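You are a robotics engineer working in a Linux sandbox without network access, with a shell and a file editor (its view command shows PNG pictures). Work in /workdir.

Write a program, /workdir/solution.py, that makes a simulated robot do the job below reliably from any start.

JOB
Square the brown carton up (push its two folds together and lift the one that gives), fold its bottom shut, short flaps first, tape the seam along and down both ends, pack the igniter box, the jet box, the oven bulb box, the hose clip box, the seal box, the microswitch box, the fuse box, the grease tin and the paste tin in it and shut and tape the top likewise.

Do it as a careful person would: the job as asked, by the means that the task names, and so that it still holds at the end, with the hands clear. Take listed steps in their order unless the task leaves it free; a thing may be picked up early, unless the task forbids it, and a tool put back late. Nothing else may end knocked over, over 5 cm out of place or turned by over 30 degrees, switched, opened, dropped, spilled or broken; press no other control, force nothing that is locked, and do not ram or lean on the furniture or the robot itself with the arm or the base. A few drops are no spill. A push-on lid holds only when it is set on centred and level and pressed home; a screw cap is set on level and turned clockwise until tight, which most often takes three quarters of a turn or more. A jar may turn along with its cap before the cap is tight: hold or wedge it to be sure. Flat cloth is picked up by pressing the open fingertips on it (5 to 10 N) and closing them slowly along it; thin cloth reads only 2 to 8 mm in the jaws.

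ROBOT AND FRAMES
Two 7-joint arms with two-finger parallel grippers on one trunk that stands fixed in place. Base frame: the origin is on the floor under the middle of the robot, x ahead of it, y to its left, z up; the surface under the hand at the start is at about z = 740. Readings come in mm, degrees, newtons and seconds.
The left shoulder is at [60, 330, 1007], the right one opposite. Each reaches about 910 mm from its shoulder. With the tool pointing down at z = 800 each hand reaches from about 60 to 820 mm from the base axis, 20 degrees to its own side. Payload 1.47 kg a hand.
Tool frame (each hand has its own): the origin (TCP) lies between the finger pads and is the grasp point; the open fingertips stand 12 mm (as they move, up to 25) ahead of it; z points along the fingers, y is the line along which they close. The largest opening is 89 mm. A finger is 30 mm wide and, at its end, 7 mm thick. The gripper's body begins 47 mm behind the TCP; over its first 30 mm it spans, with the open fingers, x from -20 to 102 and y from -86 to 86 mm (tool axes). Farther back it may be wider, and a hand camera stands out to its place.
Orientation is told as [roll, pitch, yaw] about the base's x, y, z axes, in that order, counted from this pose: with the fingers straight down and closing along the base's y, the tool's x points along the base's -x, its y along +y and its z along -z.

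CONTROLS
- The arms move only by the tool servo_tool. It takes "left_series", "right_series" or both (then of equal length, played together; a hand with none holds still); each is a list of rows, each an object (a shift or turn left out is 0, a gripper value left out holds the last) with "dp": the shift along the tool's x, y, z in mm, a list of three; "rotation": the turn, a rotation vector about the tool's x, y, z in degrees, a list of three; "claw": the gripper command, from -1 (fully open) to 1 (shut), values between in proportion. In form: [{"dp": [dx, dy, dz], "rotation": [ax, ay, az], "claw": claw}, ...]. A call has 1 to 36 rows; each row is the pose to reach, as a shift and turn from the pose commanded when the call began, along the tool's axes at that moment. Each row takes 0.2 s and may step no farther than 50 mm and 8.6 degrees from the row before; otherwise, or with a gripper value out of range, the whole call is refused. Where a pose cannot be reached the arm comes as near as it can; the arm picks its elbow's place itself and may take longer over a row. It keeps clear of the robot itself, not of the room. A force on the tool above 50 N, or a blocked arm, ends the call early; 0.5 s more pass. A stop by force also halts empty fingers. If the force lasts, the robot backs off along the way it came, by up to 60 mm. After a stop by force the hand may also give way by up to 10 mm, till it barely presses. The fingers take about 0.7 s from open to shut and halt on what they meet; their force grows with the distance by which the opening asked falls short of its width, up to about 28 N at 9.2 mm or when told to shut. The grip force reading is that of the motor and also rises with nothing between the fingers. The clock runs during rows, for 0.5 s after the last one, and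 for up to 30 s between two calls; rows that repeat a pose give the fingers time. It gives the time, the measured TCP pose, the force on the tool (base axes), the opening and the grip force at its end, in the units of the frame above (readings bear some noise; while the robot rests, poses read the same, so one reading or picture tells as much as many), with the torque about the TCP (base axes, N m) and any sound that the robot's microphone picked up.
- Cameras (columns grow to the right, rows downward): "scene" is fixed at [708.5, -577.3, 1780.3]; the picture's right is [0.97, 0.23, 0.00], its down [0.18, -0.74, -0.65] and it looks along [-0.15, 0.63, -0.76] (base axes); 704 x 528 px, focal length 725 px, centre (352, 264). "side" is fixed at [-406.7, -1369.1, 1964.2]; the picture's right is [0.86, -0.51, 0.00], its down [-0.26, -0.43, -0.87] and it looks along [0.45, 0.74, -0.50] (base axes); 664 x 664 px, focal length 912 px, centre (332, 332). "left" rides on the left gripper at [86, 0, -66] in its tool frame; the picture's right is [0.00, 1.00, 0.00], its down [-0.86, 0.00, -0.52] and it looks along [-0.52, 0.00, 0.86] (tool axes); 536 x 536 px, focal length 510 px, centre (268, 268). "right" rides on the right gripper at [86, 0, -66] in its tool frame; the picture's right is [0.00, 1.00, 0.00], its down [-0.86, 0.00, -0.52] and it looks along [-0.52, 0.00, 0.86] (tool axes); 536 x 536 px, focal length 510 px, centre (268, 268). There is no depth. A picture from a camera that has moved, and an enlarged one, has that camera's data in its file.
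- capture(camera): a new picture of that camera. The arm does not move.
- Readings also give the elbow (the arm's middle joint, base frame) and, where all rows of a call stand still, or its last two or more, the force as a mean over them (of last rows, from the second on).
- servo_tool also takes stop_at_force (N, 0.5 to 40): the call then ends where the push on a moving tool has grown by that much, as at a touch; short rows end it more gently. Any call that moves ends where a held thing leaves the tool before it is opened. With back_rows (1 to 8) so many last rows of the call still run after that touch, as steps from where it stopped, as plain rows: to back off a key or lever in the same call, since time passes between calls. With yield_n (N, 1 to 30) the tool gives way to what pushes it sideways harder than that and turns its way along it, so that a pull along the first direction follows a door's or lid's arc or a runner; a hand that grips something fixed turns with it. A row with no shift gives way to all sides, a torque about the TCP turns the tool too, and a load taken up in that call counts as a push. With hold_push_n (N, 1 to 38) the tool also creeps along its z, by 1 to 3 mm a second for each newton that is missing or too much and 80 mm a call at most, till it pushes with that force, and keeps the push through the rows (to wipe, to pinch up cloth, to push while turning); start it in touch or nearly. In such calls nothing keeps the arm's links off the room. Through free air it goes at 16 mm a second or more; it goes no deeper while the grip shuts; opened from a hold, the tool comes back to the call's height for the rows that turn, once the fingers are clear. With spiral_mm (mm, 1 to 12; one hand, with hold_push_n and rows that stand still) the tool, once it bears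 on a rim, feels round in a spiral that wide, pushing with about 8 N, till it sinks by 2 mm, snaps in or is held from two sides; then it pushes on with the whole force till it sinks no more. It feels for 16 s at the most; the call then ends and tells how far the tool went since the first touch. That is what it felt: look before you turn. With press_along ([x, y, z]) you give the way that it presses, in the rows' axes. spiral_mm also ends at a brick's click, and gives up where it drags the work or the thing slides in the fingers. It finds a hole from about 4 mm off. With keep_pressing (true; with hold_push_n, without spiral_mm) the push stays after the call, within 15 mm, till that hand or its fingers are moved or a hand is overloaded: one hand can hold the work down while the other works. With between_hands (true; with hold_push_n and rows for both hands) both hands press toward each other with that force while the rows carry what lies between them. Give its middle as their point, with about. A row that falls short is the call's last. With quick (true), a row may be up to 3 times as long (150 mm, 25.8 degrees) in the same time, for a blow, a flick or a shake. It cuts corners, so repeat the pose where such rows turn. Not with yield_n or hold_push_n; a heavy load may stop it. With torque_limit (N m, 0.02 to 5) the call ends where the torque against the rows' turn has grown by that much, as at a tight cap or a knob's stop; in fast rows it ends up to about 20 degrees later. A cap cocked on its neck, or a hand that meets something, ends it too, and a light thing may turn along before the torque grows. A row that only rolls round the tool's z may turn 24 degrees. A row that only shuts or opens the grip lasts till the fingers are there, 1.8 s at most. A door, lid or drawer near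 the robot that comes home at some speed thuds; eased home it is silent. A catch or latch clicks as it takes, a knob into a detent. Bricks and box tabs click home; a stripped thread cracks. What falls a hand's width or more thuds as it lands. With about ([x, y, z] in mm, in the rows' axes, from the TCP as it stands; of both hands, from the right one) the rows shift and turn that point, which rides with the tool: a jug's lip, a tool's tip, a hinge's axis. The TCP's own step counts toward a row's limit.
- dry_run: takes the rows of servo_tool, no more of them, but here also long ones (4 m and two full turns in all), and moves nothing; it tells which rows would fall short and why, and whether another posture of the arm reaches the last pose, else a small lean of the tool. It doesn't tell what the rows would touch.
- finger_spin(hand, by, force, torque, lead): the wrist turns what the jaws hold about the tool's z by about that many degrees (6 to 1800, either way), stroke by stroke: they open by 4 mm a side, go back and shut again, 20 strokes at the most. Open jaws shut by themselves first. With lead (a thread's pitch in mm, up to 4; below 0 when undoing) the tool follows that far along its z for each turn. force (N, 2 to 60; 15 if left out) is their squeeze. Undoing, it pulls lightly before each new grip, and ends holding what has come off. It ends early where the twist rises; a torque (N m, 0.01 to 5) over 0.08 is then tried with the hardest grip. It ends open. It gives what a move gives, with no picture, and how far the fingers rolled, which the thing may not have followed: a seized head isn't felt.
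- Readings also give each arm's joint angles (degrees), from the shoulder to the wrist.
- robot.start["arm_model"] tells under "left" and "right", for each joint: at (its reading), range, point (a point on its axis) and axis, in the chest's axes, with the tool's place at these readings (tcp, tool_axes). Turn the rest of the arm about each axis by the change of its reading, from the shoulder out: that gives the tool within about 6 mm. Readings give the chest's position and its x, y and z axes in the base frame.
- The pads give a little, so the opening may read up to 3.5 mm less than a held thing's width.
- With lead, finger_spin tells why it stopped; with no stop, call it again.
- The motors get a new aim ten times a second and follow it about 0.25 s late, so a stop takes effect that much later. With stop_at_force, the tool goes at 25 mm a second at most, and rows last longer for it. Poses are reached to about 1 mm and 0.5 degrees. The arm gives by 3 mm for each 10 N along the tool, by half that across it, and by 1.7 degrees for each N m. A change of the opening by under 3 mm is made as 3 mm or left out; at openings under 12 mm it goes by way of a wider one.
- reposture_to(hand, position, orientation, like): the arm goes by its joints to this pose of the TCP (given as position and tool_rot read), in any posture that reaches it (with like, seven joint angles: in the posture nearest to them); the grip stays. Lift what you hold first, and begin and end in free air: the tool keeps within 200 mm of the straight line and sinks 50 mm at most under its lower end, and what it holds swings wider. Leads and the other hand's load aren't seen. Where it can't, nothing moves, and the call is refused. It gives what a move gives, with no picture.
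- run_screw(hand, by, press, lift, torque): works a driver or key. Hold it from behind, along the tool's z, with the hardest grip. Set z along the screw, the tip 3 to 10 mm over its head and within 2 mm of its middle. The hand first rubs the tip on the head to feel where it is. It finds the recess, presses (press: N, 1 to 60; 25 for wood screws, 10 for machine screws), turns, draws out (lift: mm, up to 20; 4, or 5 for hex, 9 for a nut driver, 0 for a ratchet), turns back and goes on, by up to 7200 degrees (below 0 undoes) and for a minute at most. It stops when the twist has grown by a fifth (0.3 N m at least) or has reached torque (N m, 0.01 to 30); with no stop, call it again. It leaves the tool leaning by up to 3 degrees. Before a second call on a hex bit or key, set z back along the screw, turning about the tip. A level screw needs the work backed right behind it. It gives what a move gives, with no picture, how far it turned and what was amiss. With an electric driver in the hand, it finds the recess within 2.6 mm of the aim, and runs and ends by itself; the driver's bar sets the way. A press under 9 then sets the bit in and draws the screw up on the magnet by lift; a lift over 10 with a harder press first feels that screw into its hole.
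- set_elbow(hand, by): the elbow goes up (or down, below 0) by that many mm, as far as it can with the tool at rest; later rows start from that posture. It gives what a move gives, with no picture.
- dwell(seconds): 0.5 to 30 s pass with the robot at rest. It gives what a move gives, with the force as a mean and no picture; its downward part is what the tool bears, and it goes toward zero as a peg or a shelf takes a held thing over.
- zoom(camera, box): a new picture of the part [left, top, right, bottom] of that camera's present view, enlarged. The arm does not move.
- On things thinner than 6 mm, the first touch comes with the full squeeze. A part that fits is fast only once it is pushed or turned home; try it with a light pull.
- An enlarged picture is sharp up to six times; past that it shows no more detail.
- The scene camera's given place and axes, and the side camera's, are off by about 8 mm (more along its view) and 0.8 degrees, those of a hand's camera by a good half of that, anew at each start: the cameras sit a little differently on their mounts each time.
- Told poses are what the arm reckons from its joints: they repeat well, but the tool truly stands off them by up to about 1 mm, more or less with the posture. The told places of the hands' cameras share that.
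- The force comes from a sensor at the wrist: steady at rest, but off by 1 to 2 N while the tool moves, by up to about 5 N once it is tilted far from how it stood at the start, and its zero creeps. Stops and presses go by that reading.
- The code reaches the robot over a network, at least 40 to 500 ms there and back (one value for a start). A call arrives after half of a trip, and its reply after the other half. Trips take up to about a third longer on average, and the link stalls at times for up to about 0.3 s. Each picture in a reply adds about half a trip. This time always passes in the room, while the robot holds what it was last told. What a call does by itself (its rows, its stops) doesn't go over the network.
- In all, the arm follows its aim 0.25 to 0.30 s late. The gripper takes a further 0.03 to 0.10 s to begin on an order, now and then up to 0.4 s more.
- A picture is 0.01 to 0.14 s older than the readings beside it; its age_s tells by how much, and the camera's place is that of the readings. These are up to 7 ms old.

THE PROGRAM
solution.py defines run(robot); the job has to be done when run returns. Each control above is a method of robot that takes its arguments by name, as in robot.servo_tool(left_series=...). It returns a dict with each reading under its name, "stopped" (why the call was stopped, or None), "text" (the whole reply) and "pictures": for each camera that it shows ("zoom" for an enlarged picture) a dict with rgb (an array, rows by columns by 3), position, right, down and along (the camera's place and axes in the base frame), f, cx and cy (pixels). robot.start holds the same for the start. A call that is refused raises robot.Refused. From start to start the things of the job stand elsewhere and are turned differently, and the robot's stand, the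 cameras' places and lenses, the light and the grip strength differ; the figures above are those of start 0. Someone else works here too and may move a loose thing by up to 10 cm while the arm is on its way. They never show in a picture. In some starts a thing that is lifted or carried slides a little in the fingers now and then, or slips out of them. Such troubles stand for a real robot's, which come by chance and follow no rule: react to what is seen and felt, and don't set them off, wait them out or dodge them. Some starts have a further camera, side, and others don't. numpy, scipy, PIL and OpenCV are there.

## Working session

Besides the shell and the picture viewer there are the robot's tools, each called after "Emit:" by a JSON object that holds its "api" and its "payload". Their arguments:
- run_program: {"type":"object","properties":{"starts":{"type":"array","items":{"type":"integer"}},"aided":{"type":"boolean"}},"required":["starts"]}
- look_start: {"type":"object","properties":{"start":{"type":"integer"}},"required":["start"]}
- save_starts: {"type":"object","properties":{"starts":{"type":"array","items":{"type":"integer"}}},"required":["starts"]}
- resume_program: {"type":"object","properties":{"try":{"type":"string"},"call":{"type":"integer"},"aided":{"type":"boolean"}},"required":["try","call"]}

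Start 0 reads:
time_s: 0.0
left_position: [448.7, 457.2, 1032.2]
left_tool_rot: [0.3, 0.0, -0.1]
left_wrist_force: [0.0, 0.0, 0.0]
left_torque: [0.0, 0.0, 0.0]
left_grip_width: 88.8
left_grasp_force: 0.0
left_joint angles: [-57.3, -16.8, 34.7, 120.2, 9.6, 73.8, 153.4]
left_elbow: [62.1, 276.8, 1300.1]
right_position: [462.6, 21.6, 994.2]
right_tool_rot: [0.0, 0.0, 0.0]
right_wrist_force: [0.0, 0.0, 0.0]
right_torque: [0.0, 0.0, 0.0]
right_grip_width: 88.8
right_grasp_force: 0.0
right_joint angles: [31.9, 11.6, 10.2, 98.3, -2.2, 70.3, -137.3]
right_elbow: [147.9, -264.2, 1284.3]
chest position: [-0.1, -0.0, 1007.0]
chest axes: [[1.0, 0.0004, 0.0], [-0.0004, 1.0, 0.0], [0.0, 0.0, 1.0]]
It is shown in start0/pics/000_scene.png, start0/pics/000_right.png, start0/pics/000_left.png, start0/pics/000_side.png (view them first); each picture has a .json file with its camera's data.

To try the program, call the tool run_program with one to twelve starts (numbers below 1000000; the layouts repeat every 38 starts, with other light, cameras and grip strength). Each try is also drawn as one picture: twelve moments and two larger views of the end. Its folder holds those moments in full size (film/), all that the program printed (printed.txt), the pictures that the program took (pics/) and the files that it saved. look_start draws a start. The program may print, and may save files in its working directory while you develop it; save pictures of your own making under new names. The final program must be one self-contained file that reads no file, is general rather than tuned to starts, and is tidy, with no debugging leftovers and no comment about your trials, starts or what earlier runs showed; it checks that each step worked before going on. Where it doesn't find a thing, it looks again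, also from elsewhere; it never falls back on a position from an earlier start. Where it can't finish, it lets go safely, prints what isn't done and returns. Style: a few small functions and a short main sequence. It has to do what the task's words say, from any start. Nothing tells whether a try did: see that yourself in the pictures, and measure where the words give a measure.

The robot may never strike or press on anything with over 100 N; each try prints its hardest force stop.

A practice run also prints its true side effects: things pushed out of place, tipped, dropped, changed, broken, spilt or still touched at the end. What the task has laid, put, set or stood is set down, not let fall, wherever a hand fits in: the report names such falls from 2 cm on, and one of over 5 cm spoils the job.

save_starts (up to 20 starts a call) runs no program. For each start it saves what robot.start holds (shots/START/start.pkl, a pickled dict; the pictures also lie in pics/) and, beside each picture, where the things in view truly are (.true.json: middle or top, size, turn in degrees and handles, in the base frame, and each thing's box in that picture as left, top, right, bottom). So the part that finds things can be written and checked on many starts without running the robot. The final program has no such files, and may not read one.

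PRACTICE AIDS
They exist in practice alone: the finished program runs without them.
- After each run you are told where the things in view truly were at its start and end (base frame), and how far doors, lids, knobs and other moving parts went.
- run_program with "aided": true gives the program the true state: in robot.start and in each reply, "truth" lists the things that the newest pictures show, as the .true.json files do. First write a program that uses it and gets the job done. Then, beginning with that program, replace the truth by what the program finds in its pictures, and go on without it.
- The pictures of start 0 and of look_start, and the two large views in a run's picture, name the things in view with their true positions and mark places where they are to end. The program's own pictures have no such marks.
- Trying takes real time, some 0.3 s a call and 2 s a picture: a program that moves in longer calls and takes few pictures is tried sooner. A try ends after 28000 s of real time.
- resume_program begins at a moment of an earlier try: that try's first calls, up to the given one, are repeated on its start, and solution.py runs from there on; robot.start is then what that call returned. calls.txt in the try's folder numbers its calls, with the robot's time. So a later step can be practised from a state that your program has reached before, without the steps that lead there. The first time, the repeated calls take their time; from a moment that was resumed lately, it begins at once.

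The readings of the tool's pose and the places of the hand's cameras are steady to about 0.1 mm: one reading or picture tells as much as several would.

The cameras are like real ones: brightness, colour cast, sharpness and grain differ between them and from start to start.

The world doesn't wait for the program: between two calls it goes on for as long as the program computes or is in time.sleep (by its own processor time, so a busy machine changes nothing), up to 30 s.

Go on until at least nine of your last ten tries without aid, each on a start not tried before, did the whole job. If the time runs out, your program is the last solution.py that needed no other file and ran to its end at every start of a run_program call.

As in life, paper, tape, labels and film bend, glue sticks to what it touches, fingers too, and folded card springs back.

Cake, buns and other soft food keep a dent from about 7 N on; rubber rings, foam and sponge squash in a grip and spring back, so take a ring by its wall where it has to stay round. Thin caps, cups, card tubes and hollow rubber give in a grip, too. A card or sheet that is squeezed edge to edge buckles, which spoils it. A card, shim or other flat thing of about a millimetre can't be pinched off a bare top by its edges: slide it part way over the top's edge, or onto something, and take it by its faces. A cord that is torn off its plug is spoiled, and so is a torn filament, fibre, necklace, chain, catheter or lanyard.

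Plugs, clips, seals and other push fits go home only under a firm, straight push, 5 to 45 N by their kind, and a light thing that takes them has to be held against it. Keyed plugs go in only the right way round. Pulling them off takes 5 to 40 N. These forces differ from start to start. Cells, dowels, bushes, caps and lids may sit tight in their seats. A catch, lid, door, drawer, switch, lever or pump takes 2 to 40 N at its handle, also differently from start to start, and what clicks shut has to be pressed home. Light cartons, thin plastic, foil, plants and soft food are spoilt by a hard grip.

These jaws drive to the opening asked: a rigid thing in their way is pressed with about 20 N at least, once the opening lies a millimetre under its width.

```bash
cd /workdir; ls -laR . | head -50; nproc; free -g; python3 -c "import cv2, scipy, numpy; print(cv2.__version__, scipy.__version__, numpy.__version__)"; pip list 2>/dev/null
```

```text
.:
total 16
drwxr-xr-x  4 agent agent 4096 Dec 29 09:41 .
drwxr-xr-x 22 root  root  4096 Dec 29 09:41 ..
drwxr-xr-x  2 agent agent 4096 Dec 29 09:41 pics
drwxr-xr-x  3 agent agent 4096 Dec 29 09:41 start0

./pics:
total 8
drwxr-xr-x 2 agent agent 4096 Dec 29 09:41 .
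drwxr-xr-x 4 agent agent 4096 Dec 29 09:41 ..

./start0:
total 12
drwxr-xr-x 3 agent agent 4096 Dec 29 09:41 .
drwxr-xr-x 4 agent agent 4096 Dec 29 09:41 ..
drwxr-xr-x 2 agent agent 4096 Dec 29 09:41 pics

./start0/pics:
total 1856
drwxr-xr-x 2 agent agent   4096 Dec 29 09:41 .
drwxr-xr-x 3 agent agent   4096 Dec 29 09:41 ..
-rw-r--r-- 1 agent agent    193 Jan  1  1970 000_left.json
-rw-r--r-- 1 agent agent 385104 Jan  1  1970 000_left.png
-rw-r--r-- 1 agent agent    193 Jan  1  1970 000_right.json
-rw-r--r-- 1 agent agent 304000 Jan  1  1970 000_right.png
-rw-r--r-- 1 agent agent    195 Jan  1  1970 000_scene.json
-rw-r--r-- 1 agent agent 555318 Jan  1  1970 000_scene.png
-rw-r--r-- 1 agent agent    198 Jan  1  1970 000_side.json
-rw-r--r-- 1 agent agent 619434 Jan  1  1970 000_side.png
2
               total        used        free      shared  buff/cache   available
Mem:               3           0           3           0           0           3
Swap:              0           0           0
4.12.0 1.16.1 2.3.5
```

View /workdir/start0/pics/000_scene.png

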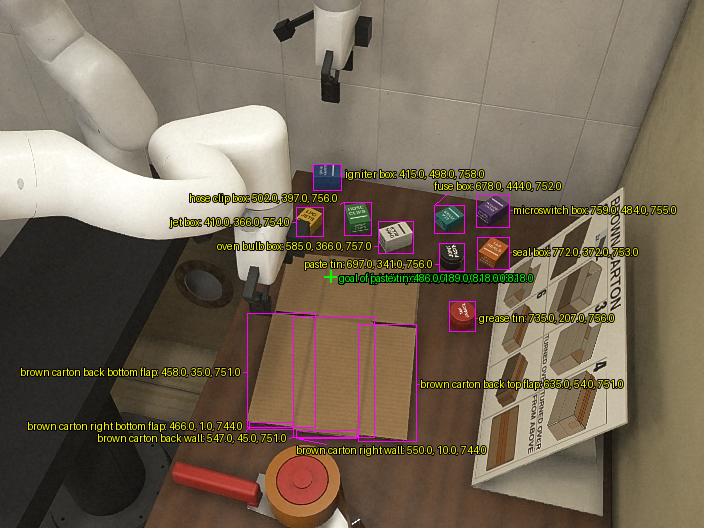

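View /workdir/start0/pics/000_right.png

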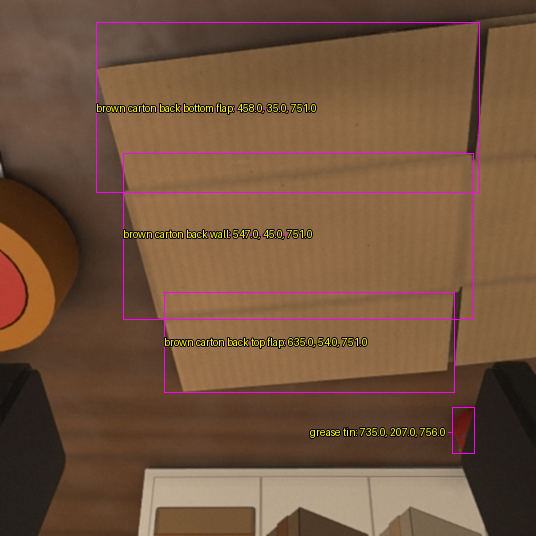

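View /workdir/start0/pics/000_left.png

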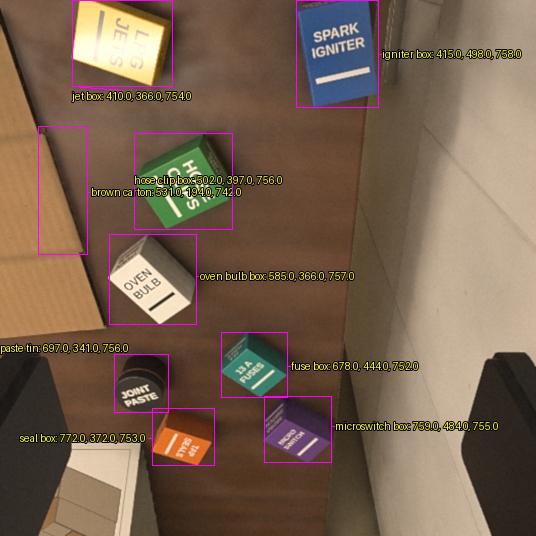

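View /workdir/start0/pics/000_side.png

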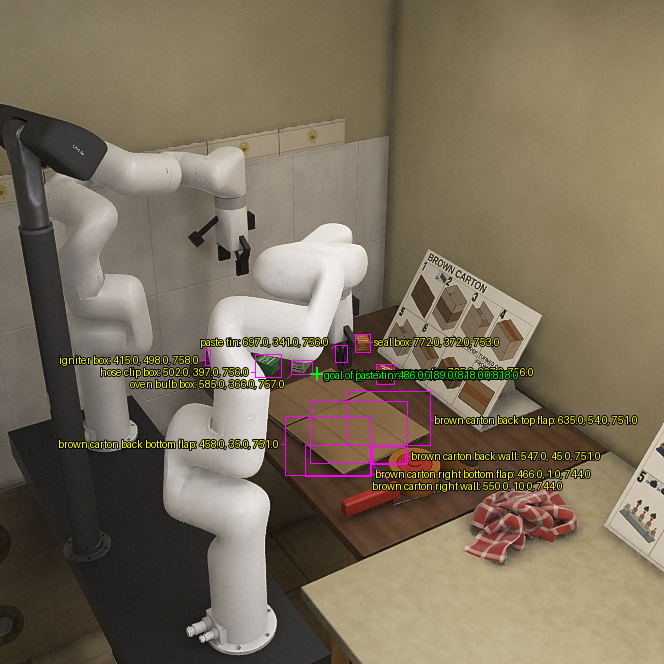

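Emit:
{"api": "save_starts", "payload": {"starts": [0,1,2,3,4,5,6,7,8,9,10,11,12,13,14,15,16,17,18,19]}}

```text
shots/0: start.pkl, pics/000_scene.true.json, pics/000_right.true.json, pics/000_left.true.json, pics/000_side.true.json
shots/1: start.pkl, pics/000_scene.true.json, pics/000_right.true.json, pics/000_left.true.json, pics/000_side.true.json
shots/2: start.pkl, pics/000_scene.true.json, pics/000_right.true.json, pics/000_left.true.json, pics/000_side.true.json
shots/3: start.pkl, pics/000_scene.true.json, pics/000_right.true.json, pics/000_left.true.json, pics/000_side.true.json
shots/4: start.pkl, pics/000_scene.true.json, pics/000_right.true.json, pics/000_left.true.json, pics/000_side.true.json
shots/5: start.pkl, pics/000_scene.true.json, pics/000_right.true.json, pics/000_left.true.json, pics/000_side.true.json
shots/6: start.pkl, pics/000_scene.true.json, pics/000_right.true.json, pics/000_left.true.json, pics/000_side.true.json
shots/7: start.pkl, pics/000_scene.true.json, pics/000_right.true.json, pics/000_left.true.json, pics/000_side.true.json
shots/8: start.pkl, pics/000_scene.true.json, pics/000_right.true.json, pics/000_left.true.json, pics/000_side.true.json
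shots/9: start.pkl, pics/000_scene.true.json, pics/000_right.true.json, pics/000_left.true.json, pics/000_side.true.json
shots/10: start.pkl, pics/000_scene.true.json, pics/000_right.true.json, pics/000_left.true.json, pics/000_side.true.json
shots/11: start.pkl, pics/000_scene.true.json, pics/000_right.true.json, pics/000_left.true.json, pics/000_side.true.json
shots/12: start.pkl, pics/000_scene.true.json, pics/000_right.true.json, pics/000_left.true.json, pics/000_side.true.json
shots/13: start.pkl, pics/000_scene.true.json, pics/000_right.true.json, pics/000_left.true.json, pics/000_side.true.json
shots/14: start.pkl, pics/000_scene.true.json, pics/000_right.true.json, pics/000_left.true.json, pics/000_side.true.json
shots/15: start.pkl, pics/000_scene.true.json, pics/000_right.true.json, pics/000_left.true.json, pics/000_side.true.json
shots/16: start.pkl, pics/000_scene.true.json, pics/000_right.true.json, pics/000_left.true.json, pics/000_side.true.json
shots/17: start.pkl, pics/000_scene.true.json, pics/000_right.true.json, pics/000_left.true.json, pics/000_side.true.json
shots/18: start.pkl, pics/000_scene.true.json, pics/000_right.true.json, pics/000_left.true.json, pics/000_side.true.json
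shots/19: start.pkl, pics/000_scene.true.json, pics/000_right.true.json, pics/000_left.true.json, pics/000_side.true.json
```

```bash
cd /workdir; cat start0/pics/*.json; ls -R shots | head -40; ls pics | head
```

```text
{"position": [362.1, 457.1, 1097.6], "right": [0.0015, 1.0, 0.0052], "down": [0.8565, -0.0039, 0.5162], "along": [0.5162, 0.0037, -0.8565], "f": 510.3, "cx": 268.0, "cy": 268.0, "age_s": 0.029}{"position": [376.5, 22.2, 1060.7], "right": [-0.0002, 1.0, 0.0004], "down": [0.8564, -0.0001, 0.5163], "along": [0.5163, 0.0004, -0.8564], "f": 510.3, "cx": 268.0, "cy": 268.0, "age_s": 0.029}{"position": [708.5, -577.3, 1780.3], "right": [0.9724, 0.2333, 0.0], "down": [0.1769, -0.737, -0.6523], "along": [-0.1522, 0.6343, -0.7579], "f": 725.3, "cx": 352.0, "cy": 264.0, "age_s": 0.027}{"position": [-406.7, -1369.1, 1964.2], "right": [0.8573, -0.5148, 0.0], "down": [-0.2566, -0.4272, -0.867], "along": [0.4463, 0.7433, -0.4983], "f": 912.2, "cx": 332.0, "cy": 332.0, "age_s": 0.028}shots:
0
1
10
11
12
13
14
15
16
17
18
19
2
3
4
5
6
7
8
9

shots/0:
pics
start.pkl

shots/0/pics:
000_left.json
000_left.png
000_left.true.json
000_right.json
000_right.png
000_right.true.json
000_scene.json
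000_scene.png
000_scene.true.json
000_side.json
000_side.png
000_side.true.json
```

Emit:
{"api": "save_starts", "payload": {"starts": [20,21,22,23,24,25,26,27,28,29,30,31,32,33,34,35,36,37]}}

```text
shots/20: start.pkl, pics/000_scene.true.json, pics/000_right.true.json, pics/000_left.true.json, pics/000_side.true.json
shots/21: start.pkl, pics/000_scene.true.json, pics/000_right.true.json, pics/000_left.true.json, pics/000_side.true.json
shots/22: start.pkl, pics/000_scene.true.json, pics/000_right.true.json, pics/000_left.true.json, pics/000_side.true.json
shots/23: start.pkl, pics/000_scene.true.json, pics/000_right.true.json, pics/000_left.true.json, pics/000_side.true.json
shots/24: start.pkl, pics/000_scene.true.json, pics/000_right.true.json, pics/000_left.true.json, pics/000_side.true.json
shots/25: start.pkl, pics/000_scene.true.json, pics/000_right.true.json, pics/000_left.true.json, pics/000_side.true.json
shots/26: start.pkl, pics/000_scene.true.json, pics/000_right.true.json, pics/000_left.true.json, pics/000_side.true.json
shots/27: start.pkl, pics/000_scene.true.json, pics/000_right.true.json, pics/000_left.true.json, pics/000_side.true.json
shots/28: start.pkl, pics/000_scene.true.json, pics/000_right.true.json, pics/000_left.true.json, pics/000_side.true.json
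shots/29: start.pkl, pics/000_scene.true.json, pics/000_right.true.json, pics/000_left.true.json, pics/000_side.true.json
shots/30: start.pkl, pics/000_scene.true.json, pics/000_right.true.json, pics/000_left.true.json, pics/000_side.true.json
shots/31: start.pkl, pics/000_scene.true.json, pics/000_right.true.json, pics/000_left.true.json, pics/000_side.true.json
shots/32: start.pkl, pics/000_scene.true.json, pics/000_right.true.json, pics/000_left.true.json, pics/000_side.true.json
shots/33: start.pkl, pics/000_scene.true.json, pics/000_right.true.json, pics/000_left.true.json, pics/000_side.true.json
shots/34: start.pkl, pics/000_scene.true.json, pics/000_right.true.json, pics/000_left.true.json, pics/000_side.true.json
shots/35: start.pkl, pics/000_scene.true.json, pics/000_right.true.json, pics/000_left.true.json, pics/000_side.true.json
shots/36: start.pkl, pics/000_scene.true.json, pics/000_right.true.json, pics/000_left.true.json, pics/000_side.true.json
shots/37: start.pkl, pics/000_scene.true.json, pics/000_right.true.json, pics/000_left.true.json, pics/000_side.true.json
```

```bash
cd /workdir; cat shots/0/pics/000_scene.true.json; echo; python3 -c "
import pickle
s=pickle.load(open('shots/0/start.pkl','rb'))
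for k,v in s.items():
    if k=='pictures': print(k, {a:{c:(d if c!='rgb' else d.shape) for c,d in b.items()} for a,b in v.items()})
    else: print(k, v)
"
```

```text
{"time_s": 0.0, "things": [{"name": "brown carton", "centre": [531.0, 194.0, 742.0], "size": [220.0, 101.0, 4.0], "yaw": -84.0, "tilt": 0, "foot_top_z": [740.0, 743.0]}, {"name": "igniter box", "centre": [415.0, 498.0, 758.0], "size": [40.0, 55.0, 36.0], "yaw": 102.0, "tilt": 0, "foot_top_z": [740.0, 776.0], "box": [313, 164, 341, 190]}, {"name": "brown carton inside", "top": [486.0, 189.0, 818.0], "size": [208.0, 138.0], "yaw": -84.0}, {"name": "jet box", "centre": [410.0, 366.0, 754.0], "size": [36.0, 50.0, 28.0], "yaw": -19.0, "tilt": 0, "foot_top_z": [740.0, 768.0], "box": [296, 207, 323, 236]}, {"name": "oven bulb box", "centre": [585.0, 366.0, 757.0], "size": [34.0, 56.0, 34.0], "yaw": 128.0, "tilt": 0, "foot_top_z": [740.0, 774.0], "box": [378, 221, 413, 253]}, {"name": "hose clip box", "centre": [502.0, 397.0, 756.0], "size": [42.0, 52.0, 32.0], "yaw": 27.0, "tilt": 0, "foot_top_z": [740.0, 772.0], "box": [344, 202, 371, 235]}, {"name": "seal box", "centre": [772.0, 372.0, 753.0], "size": [38.0, 48.0, 26.0], "yaw": -25.0, "tilt": 0, "foot_top_z": [740.0, 766.0], "box": [477, 237, 509, 269]}, {"name": "microswitch box", "centre": [759.0, 484.0, 755.0], "size": [36.0, 54.0, 30.0], "yaw": 145.0, "tilt": 0, "foot_top_z": [740.0, 770.0], "box": [476, 195, 509, 227]}, {"name": "fuse box", "centre": [678.0, 444.0, 752.0], "size": [36.0, 46.0, 24.0], "yaw": 139.0, "tilt": 0, "foot_top_z": [740.0, 764.0], "box": [434, 205, 464, 233]}, {"name": "grease tin", "centre": [735.0, 207.0, 756.0], "size": [44.0, 44.0, 32.0], "yaw": 112.0, "tilt": 0, "foot_top_z": [740.0, 772.0], "box": [449, 301, 475, 331]}, {"name":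 "paste tin", "centre": [697.0, 341.0, 756.0], "size": [44.0, 44.0, 32.0], "yaw": 111.0, "tilt": 0, "foot_top_z": [740.0, 772.0], "box": [439, 243, 464, 271]}, {"name": "brown carton back bottom flap", "centre": [458.0, 35.0, 751.0], "handles": [[432.0, -3.0, 751.0]], "moves": "turns", "axis": [0.11, -0.99, 0.0], "pivot": [496.0, 39.0, 751.0], "now": 0.0, "shut_open": [90.0, 0.0], "box": [247, 313, 315, 427]}, {"name": "brown carton right bottom flap", "centre": [466.0, 1.0, 744.0], "handles": [[434.0, 21.0, 744.0]], "moves": "turns", "axis": [-0.11, 0.99, -0.03], "pivot": [504.0, 5.0, 744.0], "now": -0.0, "shut_open": [90.0, 0.0], "box": [249, 422, 293, 429]}, {"name": "brown carton back wall", "centre": [547.0, 45.0, 751.0], "moves": "turns", "axis": [-0.99, -0.11, 0.0], "pivot": [558.0, -65.0, 749.0], "now": 178.0, "shut_open": [90.0, 0.0], "box": [293, 316, 374, 437]}, {"name": "brown carton right wall", "centre": [550.0, 10.0, 744.0], "moves": "turns", "axis": [-0.99, -0.11, 0.0], "pivot": [542.0, 84.0, 743.0], "now": 2.0, "shut_open": [90.0, 0.0], "box": [296, 430, 356, 438]}, {"name": "brown carton back top flap", "centre": [635.0, 54.0, 751.0], "handles": [[665.0, 57.0, 751.0]], "moves": "turns", "axis": [-0.11, 0.99, 0.0], "pivot": [597.0, 50.0, 751.0], "now": 0.0, "shut_open": [90.0, 0.0], "box": [358, 324, 416, 441]}]}
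stopped None
text time_s: 0.0
left_position: [448.7, 457.2, 1032.2]
left_tool_rot: [0.3, 0.0, -0.1]
left_wrist_force: [0.0, 0.0, 0.0]
left_torque: [0.0, 0.0, 0.0]
left_grip_width: 88.8
left_grasp_force: 0.0
left_joint angles: [-57.3, -16.8, 34.7, 120.2, 9.6, 73.8, 153.4]
left_elbow: [62.1, 276.8, 1300.1]
right_position: [462.6, 21.6, 994.2]
right_tool_rot: [0.0, 0.0, 0.0]
right_wrist_force: [0.0, 0.0, 0.0]
right_torque: [0.0, 0.0, 0.0]
right_grip_width: 88.8
right_grasp_force: 0.0
right_joint angles: [31.9, 11.6, 10.2, 98.3, -2.2, 70.3, -137.3]
right_elbow: [147.9, -264.2, 1284.3]
chest position: [-0.1, -0.0, 1007.0]
chest axes: [[1.0, 0.0004, 0.0], [-0.0004, 1.0, 0.0], [0.0, 0.0, 1.0]]
time_s 0.0
left_position [448.7, 457.2, 1032.2]
left_tool_rot [0.3, 0.0, -0.1]
left_wrist_force [0.0, 0.0, 0.0]
left_torque [0.0, 0.0, 0.0]
left_grip_width 88.8
left_grasp_force 0.0
left_joint angles [-57.3, -16.8, 34.7, 120.2, 9.6, 73.8, 153.4]
left_elbow [62.1, 276.8, 1300.1]
right_position [462.6, 21.6, 994.2]
right_tool_rot [0.0, 0.0, 0.0]
right_wrist_force [0.0, 0.0, 0.0]
right_torque [0.0, 0.0, 0.0]
right_grip_width 88.8
right_grasp_force 0.0
right_joint angles [31.9, 11.6, 10.2, 98.3, -2.2, 70.3, -137.3]
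right_elbow [147.9, -264.2, 1284.3]
chest position [-0.1, -0.0, 1007.0]
chest axes [[1.0, 0.0004, 0.0], [-0.0004, 1.0, 0.0], [0.0, 0.0, 1.0]]
pictures {'scene': {'position': array([ 708.5, -577.3, 1780.3]), 'right': array([0.9724, 0.2333, 0.    ]), 'down': array([ 0.1769, -0.737 , -0.6523]), 'along': array([-0.1522,  0.6343, -0.7579]), 'f': 725.3, 'cx': 352.0, 'cy': 264.0, 'age_s': 0.027, 'rgb': (528, 704, 3)}, 'right': {'position': array([ 376.5,   22.2, 1060.7]), 'right': array([-2.e-04,  1.e+00,  4.e-04]), 'down': array([ 8.564e-01, -1.000e-04,  5.163e-01]), 'along': array([ 5.163e-01,  4.000e-04, -8.564e-01]), 'f': 510.3, 'cx': 268.0, 'cy': 268.0, 'age_s': 0.029, 'rgb': (536, 536, 3)}, 'left': {'position': array([ 362.1,  457.1, 1097.6]), 'right': array([0.0015, 1.    , 0.0052]), 'down': array([ 0.8565, -0.0039,  0.5162]), 'along': array([ 0.5162,  0.0037, -0.8565]), 'f': 510.3, 'cx': 268.0, 'cy': 268.0, 'age_s': 0.029, 'rgb': (536, 536, 3)}, 'side': {'position': array([ -406.7, -1369.1,  1964.2]), 'right': array([ 0.8573, -0.5148,  0.    ]), 'down': array([-0.2566, -0.4272, -0.867 ]), 'along': array([ 0.4463,  0.7433, -0.4983]), 'f': 912.2, 'cx': 332.0, 'cy': 332.0, 'age_s': 0.028, 'rgb': (664, 664, 3)}}
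arm_model {'left': {'at': [-57.33, -16.84, 34.68, 120.23, 9.64, 73.85, 153.39], 'range': [[-175.0, 175.0], [-116.0, 118.0], [-175.0, 175.0], [-3.0, 181.0], [-175.0, 175.0], [-95.0, 178.0], [-175.0, 175.0]], 'point': [[60.0, 330.0, 0.0], [60.0, 330.0, 0.0], [14.2, 258.5, 280.4], [61.6, 277.2, 292.9], [380.8, 422.0, 271.8], [380.8, 422.0, 271.8], [448.9, 456.3, 174.9]], 'axis': [[0.0, 0.0, -1.0], [-0.8418, 0.5398, 0.0], [0.1564, 0.2439, -0.9571], [-0.3983, 0.9023, 0.1649], [-0.8596, -0.4299, 0.2761], [-0.4463, 0.8949, 0.0039], [-0.0002, -0.0045, 1.0]], 'slides': [False, False, False, False, False, False, False], 'tcp': [448.9, 457.0, 25.1], 'tool_axes': [[-1.0, 0.0018, -0.0002], [0.0018, 1.0, 0.0045], [0.0002, 0.0045, -1.0]]}, 'right': {'at': [31.93, 11.65, 10.21, 98.25, -2.2, 70.28, -137.33], 'range': [[-175.0, 175.0], [-116.0, 118.0], [-175.0, 175.0], [-3.0, 181.0], [-175.0, 175.0], [-95.0, 178.0], [-175.0, 175.0]], 'point': [[60.0, -330.0, 0.0], [60.0, -330.0, 0.0], [110.2, -298.7, 287.0], [148.2, -264.1, 276.5], [406.5, -30.0, 234.0], [406.5, -30.0, 234.0], [462.4, 21.5, 137.0]], 'axis': [[0.0, 0.0, 1.0], [-0.5288, 0.8487, 0.0], [0.1713, 0.1068, 0.9794], [-0.6679, 0.7434, 0.0358], [0.6922, 0.6381, -0.3372], [-0.6779, 0.7352, -0.0003], [0.0004, 0.0, -1.0]], 'slides': [False, False, False, False, False, False, False], 'tcp': [462.5, 21.5, -12.8], 'tool_axes': [[-1.0, -0.0001, -0.0004], [-0.0001, 1.0, 0.0], [0.0004, 0.0, -1.0]]}}
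```

```bash
cd /workdir; mkdir -p v; python3 -c "
import cv2, numpy as np
ims=[cv2.imread(f'shots/{i}/pics/000_scene.png') for i in range(38)]
print([im.shape for im in ims])
for k in range(0,38,9):
    sub=[cv2.resize(im,(640,480)) for im in ims[k:k+9]]
    while len(sub)<9: sub.append(np.zeros((480,640,3),np.uint8))
    cv2.imwrite(f'v/m{k}.png',np.vstack([np.hstack(sub[r*3:r*3+3]) for r in range(3)]))
"
python3 -c "
import json,glob
for i in range(38):
    T={}
    for f in glob.glob(f'/workdir/shots/{i}/pics/*.true.json'):
        for t in json.load(open(f))['things']: T[t['name']]=t
    c=T.get('brown carton')
    print(i, c and (c['centre'],c['size'],c['yaw'],c['foot_top_z']), T.get('brown carton inside',{}).get('size'), [n for n in T if 'carton' not in n and 'box' not in n and ' tin' not in n], len([n for n in T if 'box' in n or ' tin' in n]))
"
```

```text
[(528, 704, 3), (528, 704, 3), (528, 704, 3), (528, 704, 3), (528, 704, 3), (528, 704, 3), (528, 704, 3), (528, 704, 3), (528, 704, 3), (528, 704, 3), (528, 704, 3), (528, 704, 3), (528, 704, 3), (528, 704, 3), (528, 704, 3), (528, 704, 3), (528, 704, 3), (528, 704, 3), (528, 704, 3), (528, 704, 3), (528, 704, 3), (528, 704, 3), (528, 704, 3), (528, 704, 3), (528, 704, 3), (528, 704, 3), (528, 704, 3), (528, 704, 3), (528, 704, 3), (528, 704, 3), (528, 704, 3), (528, 704, 3), (528, 704, 3), (528, 704, 3), (528, 704, 3), (528, 704, 3), (528, 704, 3), (528, 704, 3)]
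0 ([531.0, 194.0, 742.0], [220.0, 101.0, 4.0], -84.0, [740.0, 743.0]) [208.0, 138.0] [] 9
1 ([524.0, 95.0, 742.0], [220.0, 101.0, 4.0], -90.0, [740.0, 743.0]) [208.0, 138.0] [] 9
2 None [208.0, 138.0] [] 9
3 ([519.0, 98.0, 742.0], [220.0, 101.0, 4.0], -91.0, [740.0, 743.0]) [208.0, 138.0] [] 9
4 None [208.0, 138.0] [] 9
5 ([582.0, 132.0, 742.0], [220.0, 101.0, 4.0], -103.0, [740.0, 743.0]) [208.0, 138.0] [] 9
6 ([582.0, 98.0, 742.0], [220.0, 101.0, 4.0], -94.0, [740.0, 743.0]) [208.0, 138.0] [] 9
7 ([583.0, 158.0, 742.0], [220.0, 101.0, 4.0], -89.0, [740.0, 743.0]) [208.0, 138.0] [] 9
8 ([625.0, 150.0, 742.0], [220.0, 101.0, 4.0], -89.0, [740.0, 743.0]) [208.0, 138.0] ['red tape gun'] 9
9 ([500.0, 188.0, 742.0], [220.0, 101.0, 4.0], -94.0, [740.0, 743.0]) [208.0, 138.0] [] 9
10 ([475.0, 241.0, 742.0], [220.0, 101.0, 4.0], -56.0, [740.0, 743.0]) [208.0, 138.0] [] 9
11 ([461.0, 90.0, 742.0], [220.0, 101.0, 4.0], -95.0, [740.0, 743.0]) [208.0, 138.0] [] 9
12 ([609.0, 136.0, 742.0], [220.0, 101.0, 4.0], -67.0, [740.0, 743.0]) [208.0, 138.0] [] 9
13 ([514.0, 51.0, 742.0], [220.0, 101.0, 4.0], -73.0, [740.0, 743.0]) [208.0, 138.0] [] 9
14 ([524.0, 245.0, 742.0], [220.0, 101.0, 4.0], -90.0, [740.0, 743.0]) [208.0, 138.0] ['red tape gun'] 9
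15 ([524.0, 145.0, 742.0], [220.0, 101.0, 4.0], -90.0, [740.0, 743.0]) [208.0, 138.0] [] 9
16 ([553.0, 160.0, 742.0], [220.0, 101.0, 4.0], -66.0, [740.0, 743.0]) [208.0, 138.0] [] 9
17 ([536.0, 143.0, 742.0], [220.0, 101.0, 4.0], -99.0, [740.0, 743.0]) [208.0, 138.0] [] 9
18 ([519.0, 119.0, 742.0], [220.0, 101.0, 4.0], -90.0, [740.0, 743.0]) [208.0, 138.0] [] 9
19 ([481.0, 40.0, 742.0], [220.0, 101.0, 4.0], -73.0, [740.0, 743.0]) [208.0, 138.0] [] 9
20 ([624.0, 95.0, 742.0], [220.0, 101.0, 4.0], -90.0, [740.0, 743.0]) [208.0, 138.0] [] 9
21 ([519.0, 196.0, 742.0], [220.0, 101.0, 4.0], -87.0, [740.0, 743.0]) [208.0, 138.0] ['red tape gun'] 9
22 ([490.0, 184.0, 742.0], [220.0, 101.0, 4.0], -59.0, [740.0, 743.0]) [208.0, 138.0] [] 9
23 ([552.0, 202.0, 742.0], [220.0, 101.0, 4.0], -94.0, [740.0, 743.0]) [208.0, 138.0] ['red tape gun'] 9
24 ([511.0, 72.0, 742.0], [220.0, 101.0, 4.0], -80.0, [740.0, 743.0]) [208.0, 138.0] [] 9
25 ([524.0, 195.0, 742.0], [220.0, 101.0, 4.0], -90.0, [740.0, 743.0]) [208.0, 138.0] [] 9
26 ([574.0, 145.0, 742.0], [220.0, 101.0, 4.0], -90.0, [740.0, 743.0]) [208.0, 138.0] [] 9
27 ([469.0, 228.0, 742.0], [220.0, 101.0, 4.0], -85.0, [740.0, 743.0]) [208.0, 138.0] [] 9
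28 None [208.0, 138.0] [] 9
29 ([598.0, 82.0, 742.0], [220.0, 101.0, 4.0], -71.0, [740.0, 743.0]) [208.0, 138.0] [] 9
30 ([592.0, 69.0, 742.0], [220.0, 101.0, 4.0], -81.0, [740.0, 743.0]) [208.0, 138.0] [] 9
31 ([624.0, 95.0, 742.0], [220.0, 101.0, 4.0], -90.0, [740.0, 743.0]) [208.0, 138.0] [] 9
32 ([456.0, 119.0, 742.0], [220.0, 101.0, 4.0], -66.0, [740.0, 743.0]) [208.0, 138.0] [] 9
33 ([562.0, 47.0, 742.0], [220.0, 101.0, 4.0], -84.0, [740.0, 743.0]) [208.0, 138.0] [] 9
34 None [208.0, 138.0] [] 9
35 ([547.0, 192.0, 742.0], [220.0, 101.0, 4.0], -102.0, [740.0, 743.0]) [208.0, 138.0] [] 9
36 ([524.0, 195.0, 742.0], [220.0, 101.0, 4.0], -90.0, [740.0, 743.0]) [208.0, 138.0] [] 9
37 ([576.0, 128.0, 742.0], [220.0, 101.0, 4.0], -70.0, [740.0, 743.0]) [208.0, 138.0] [] 9
```

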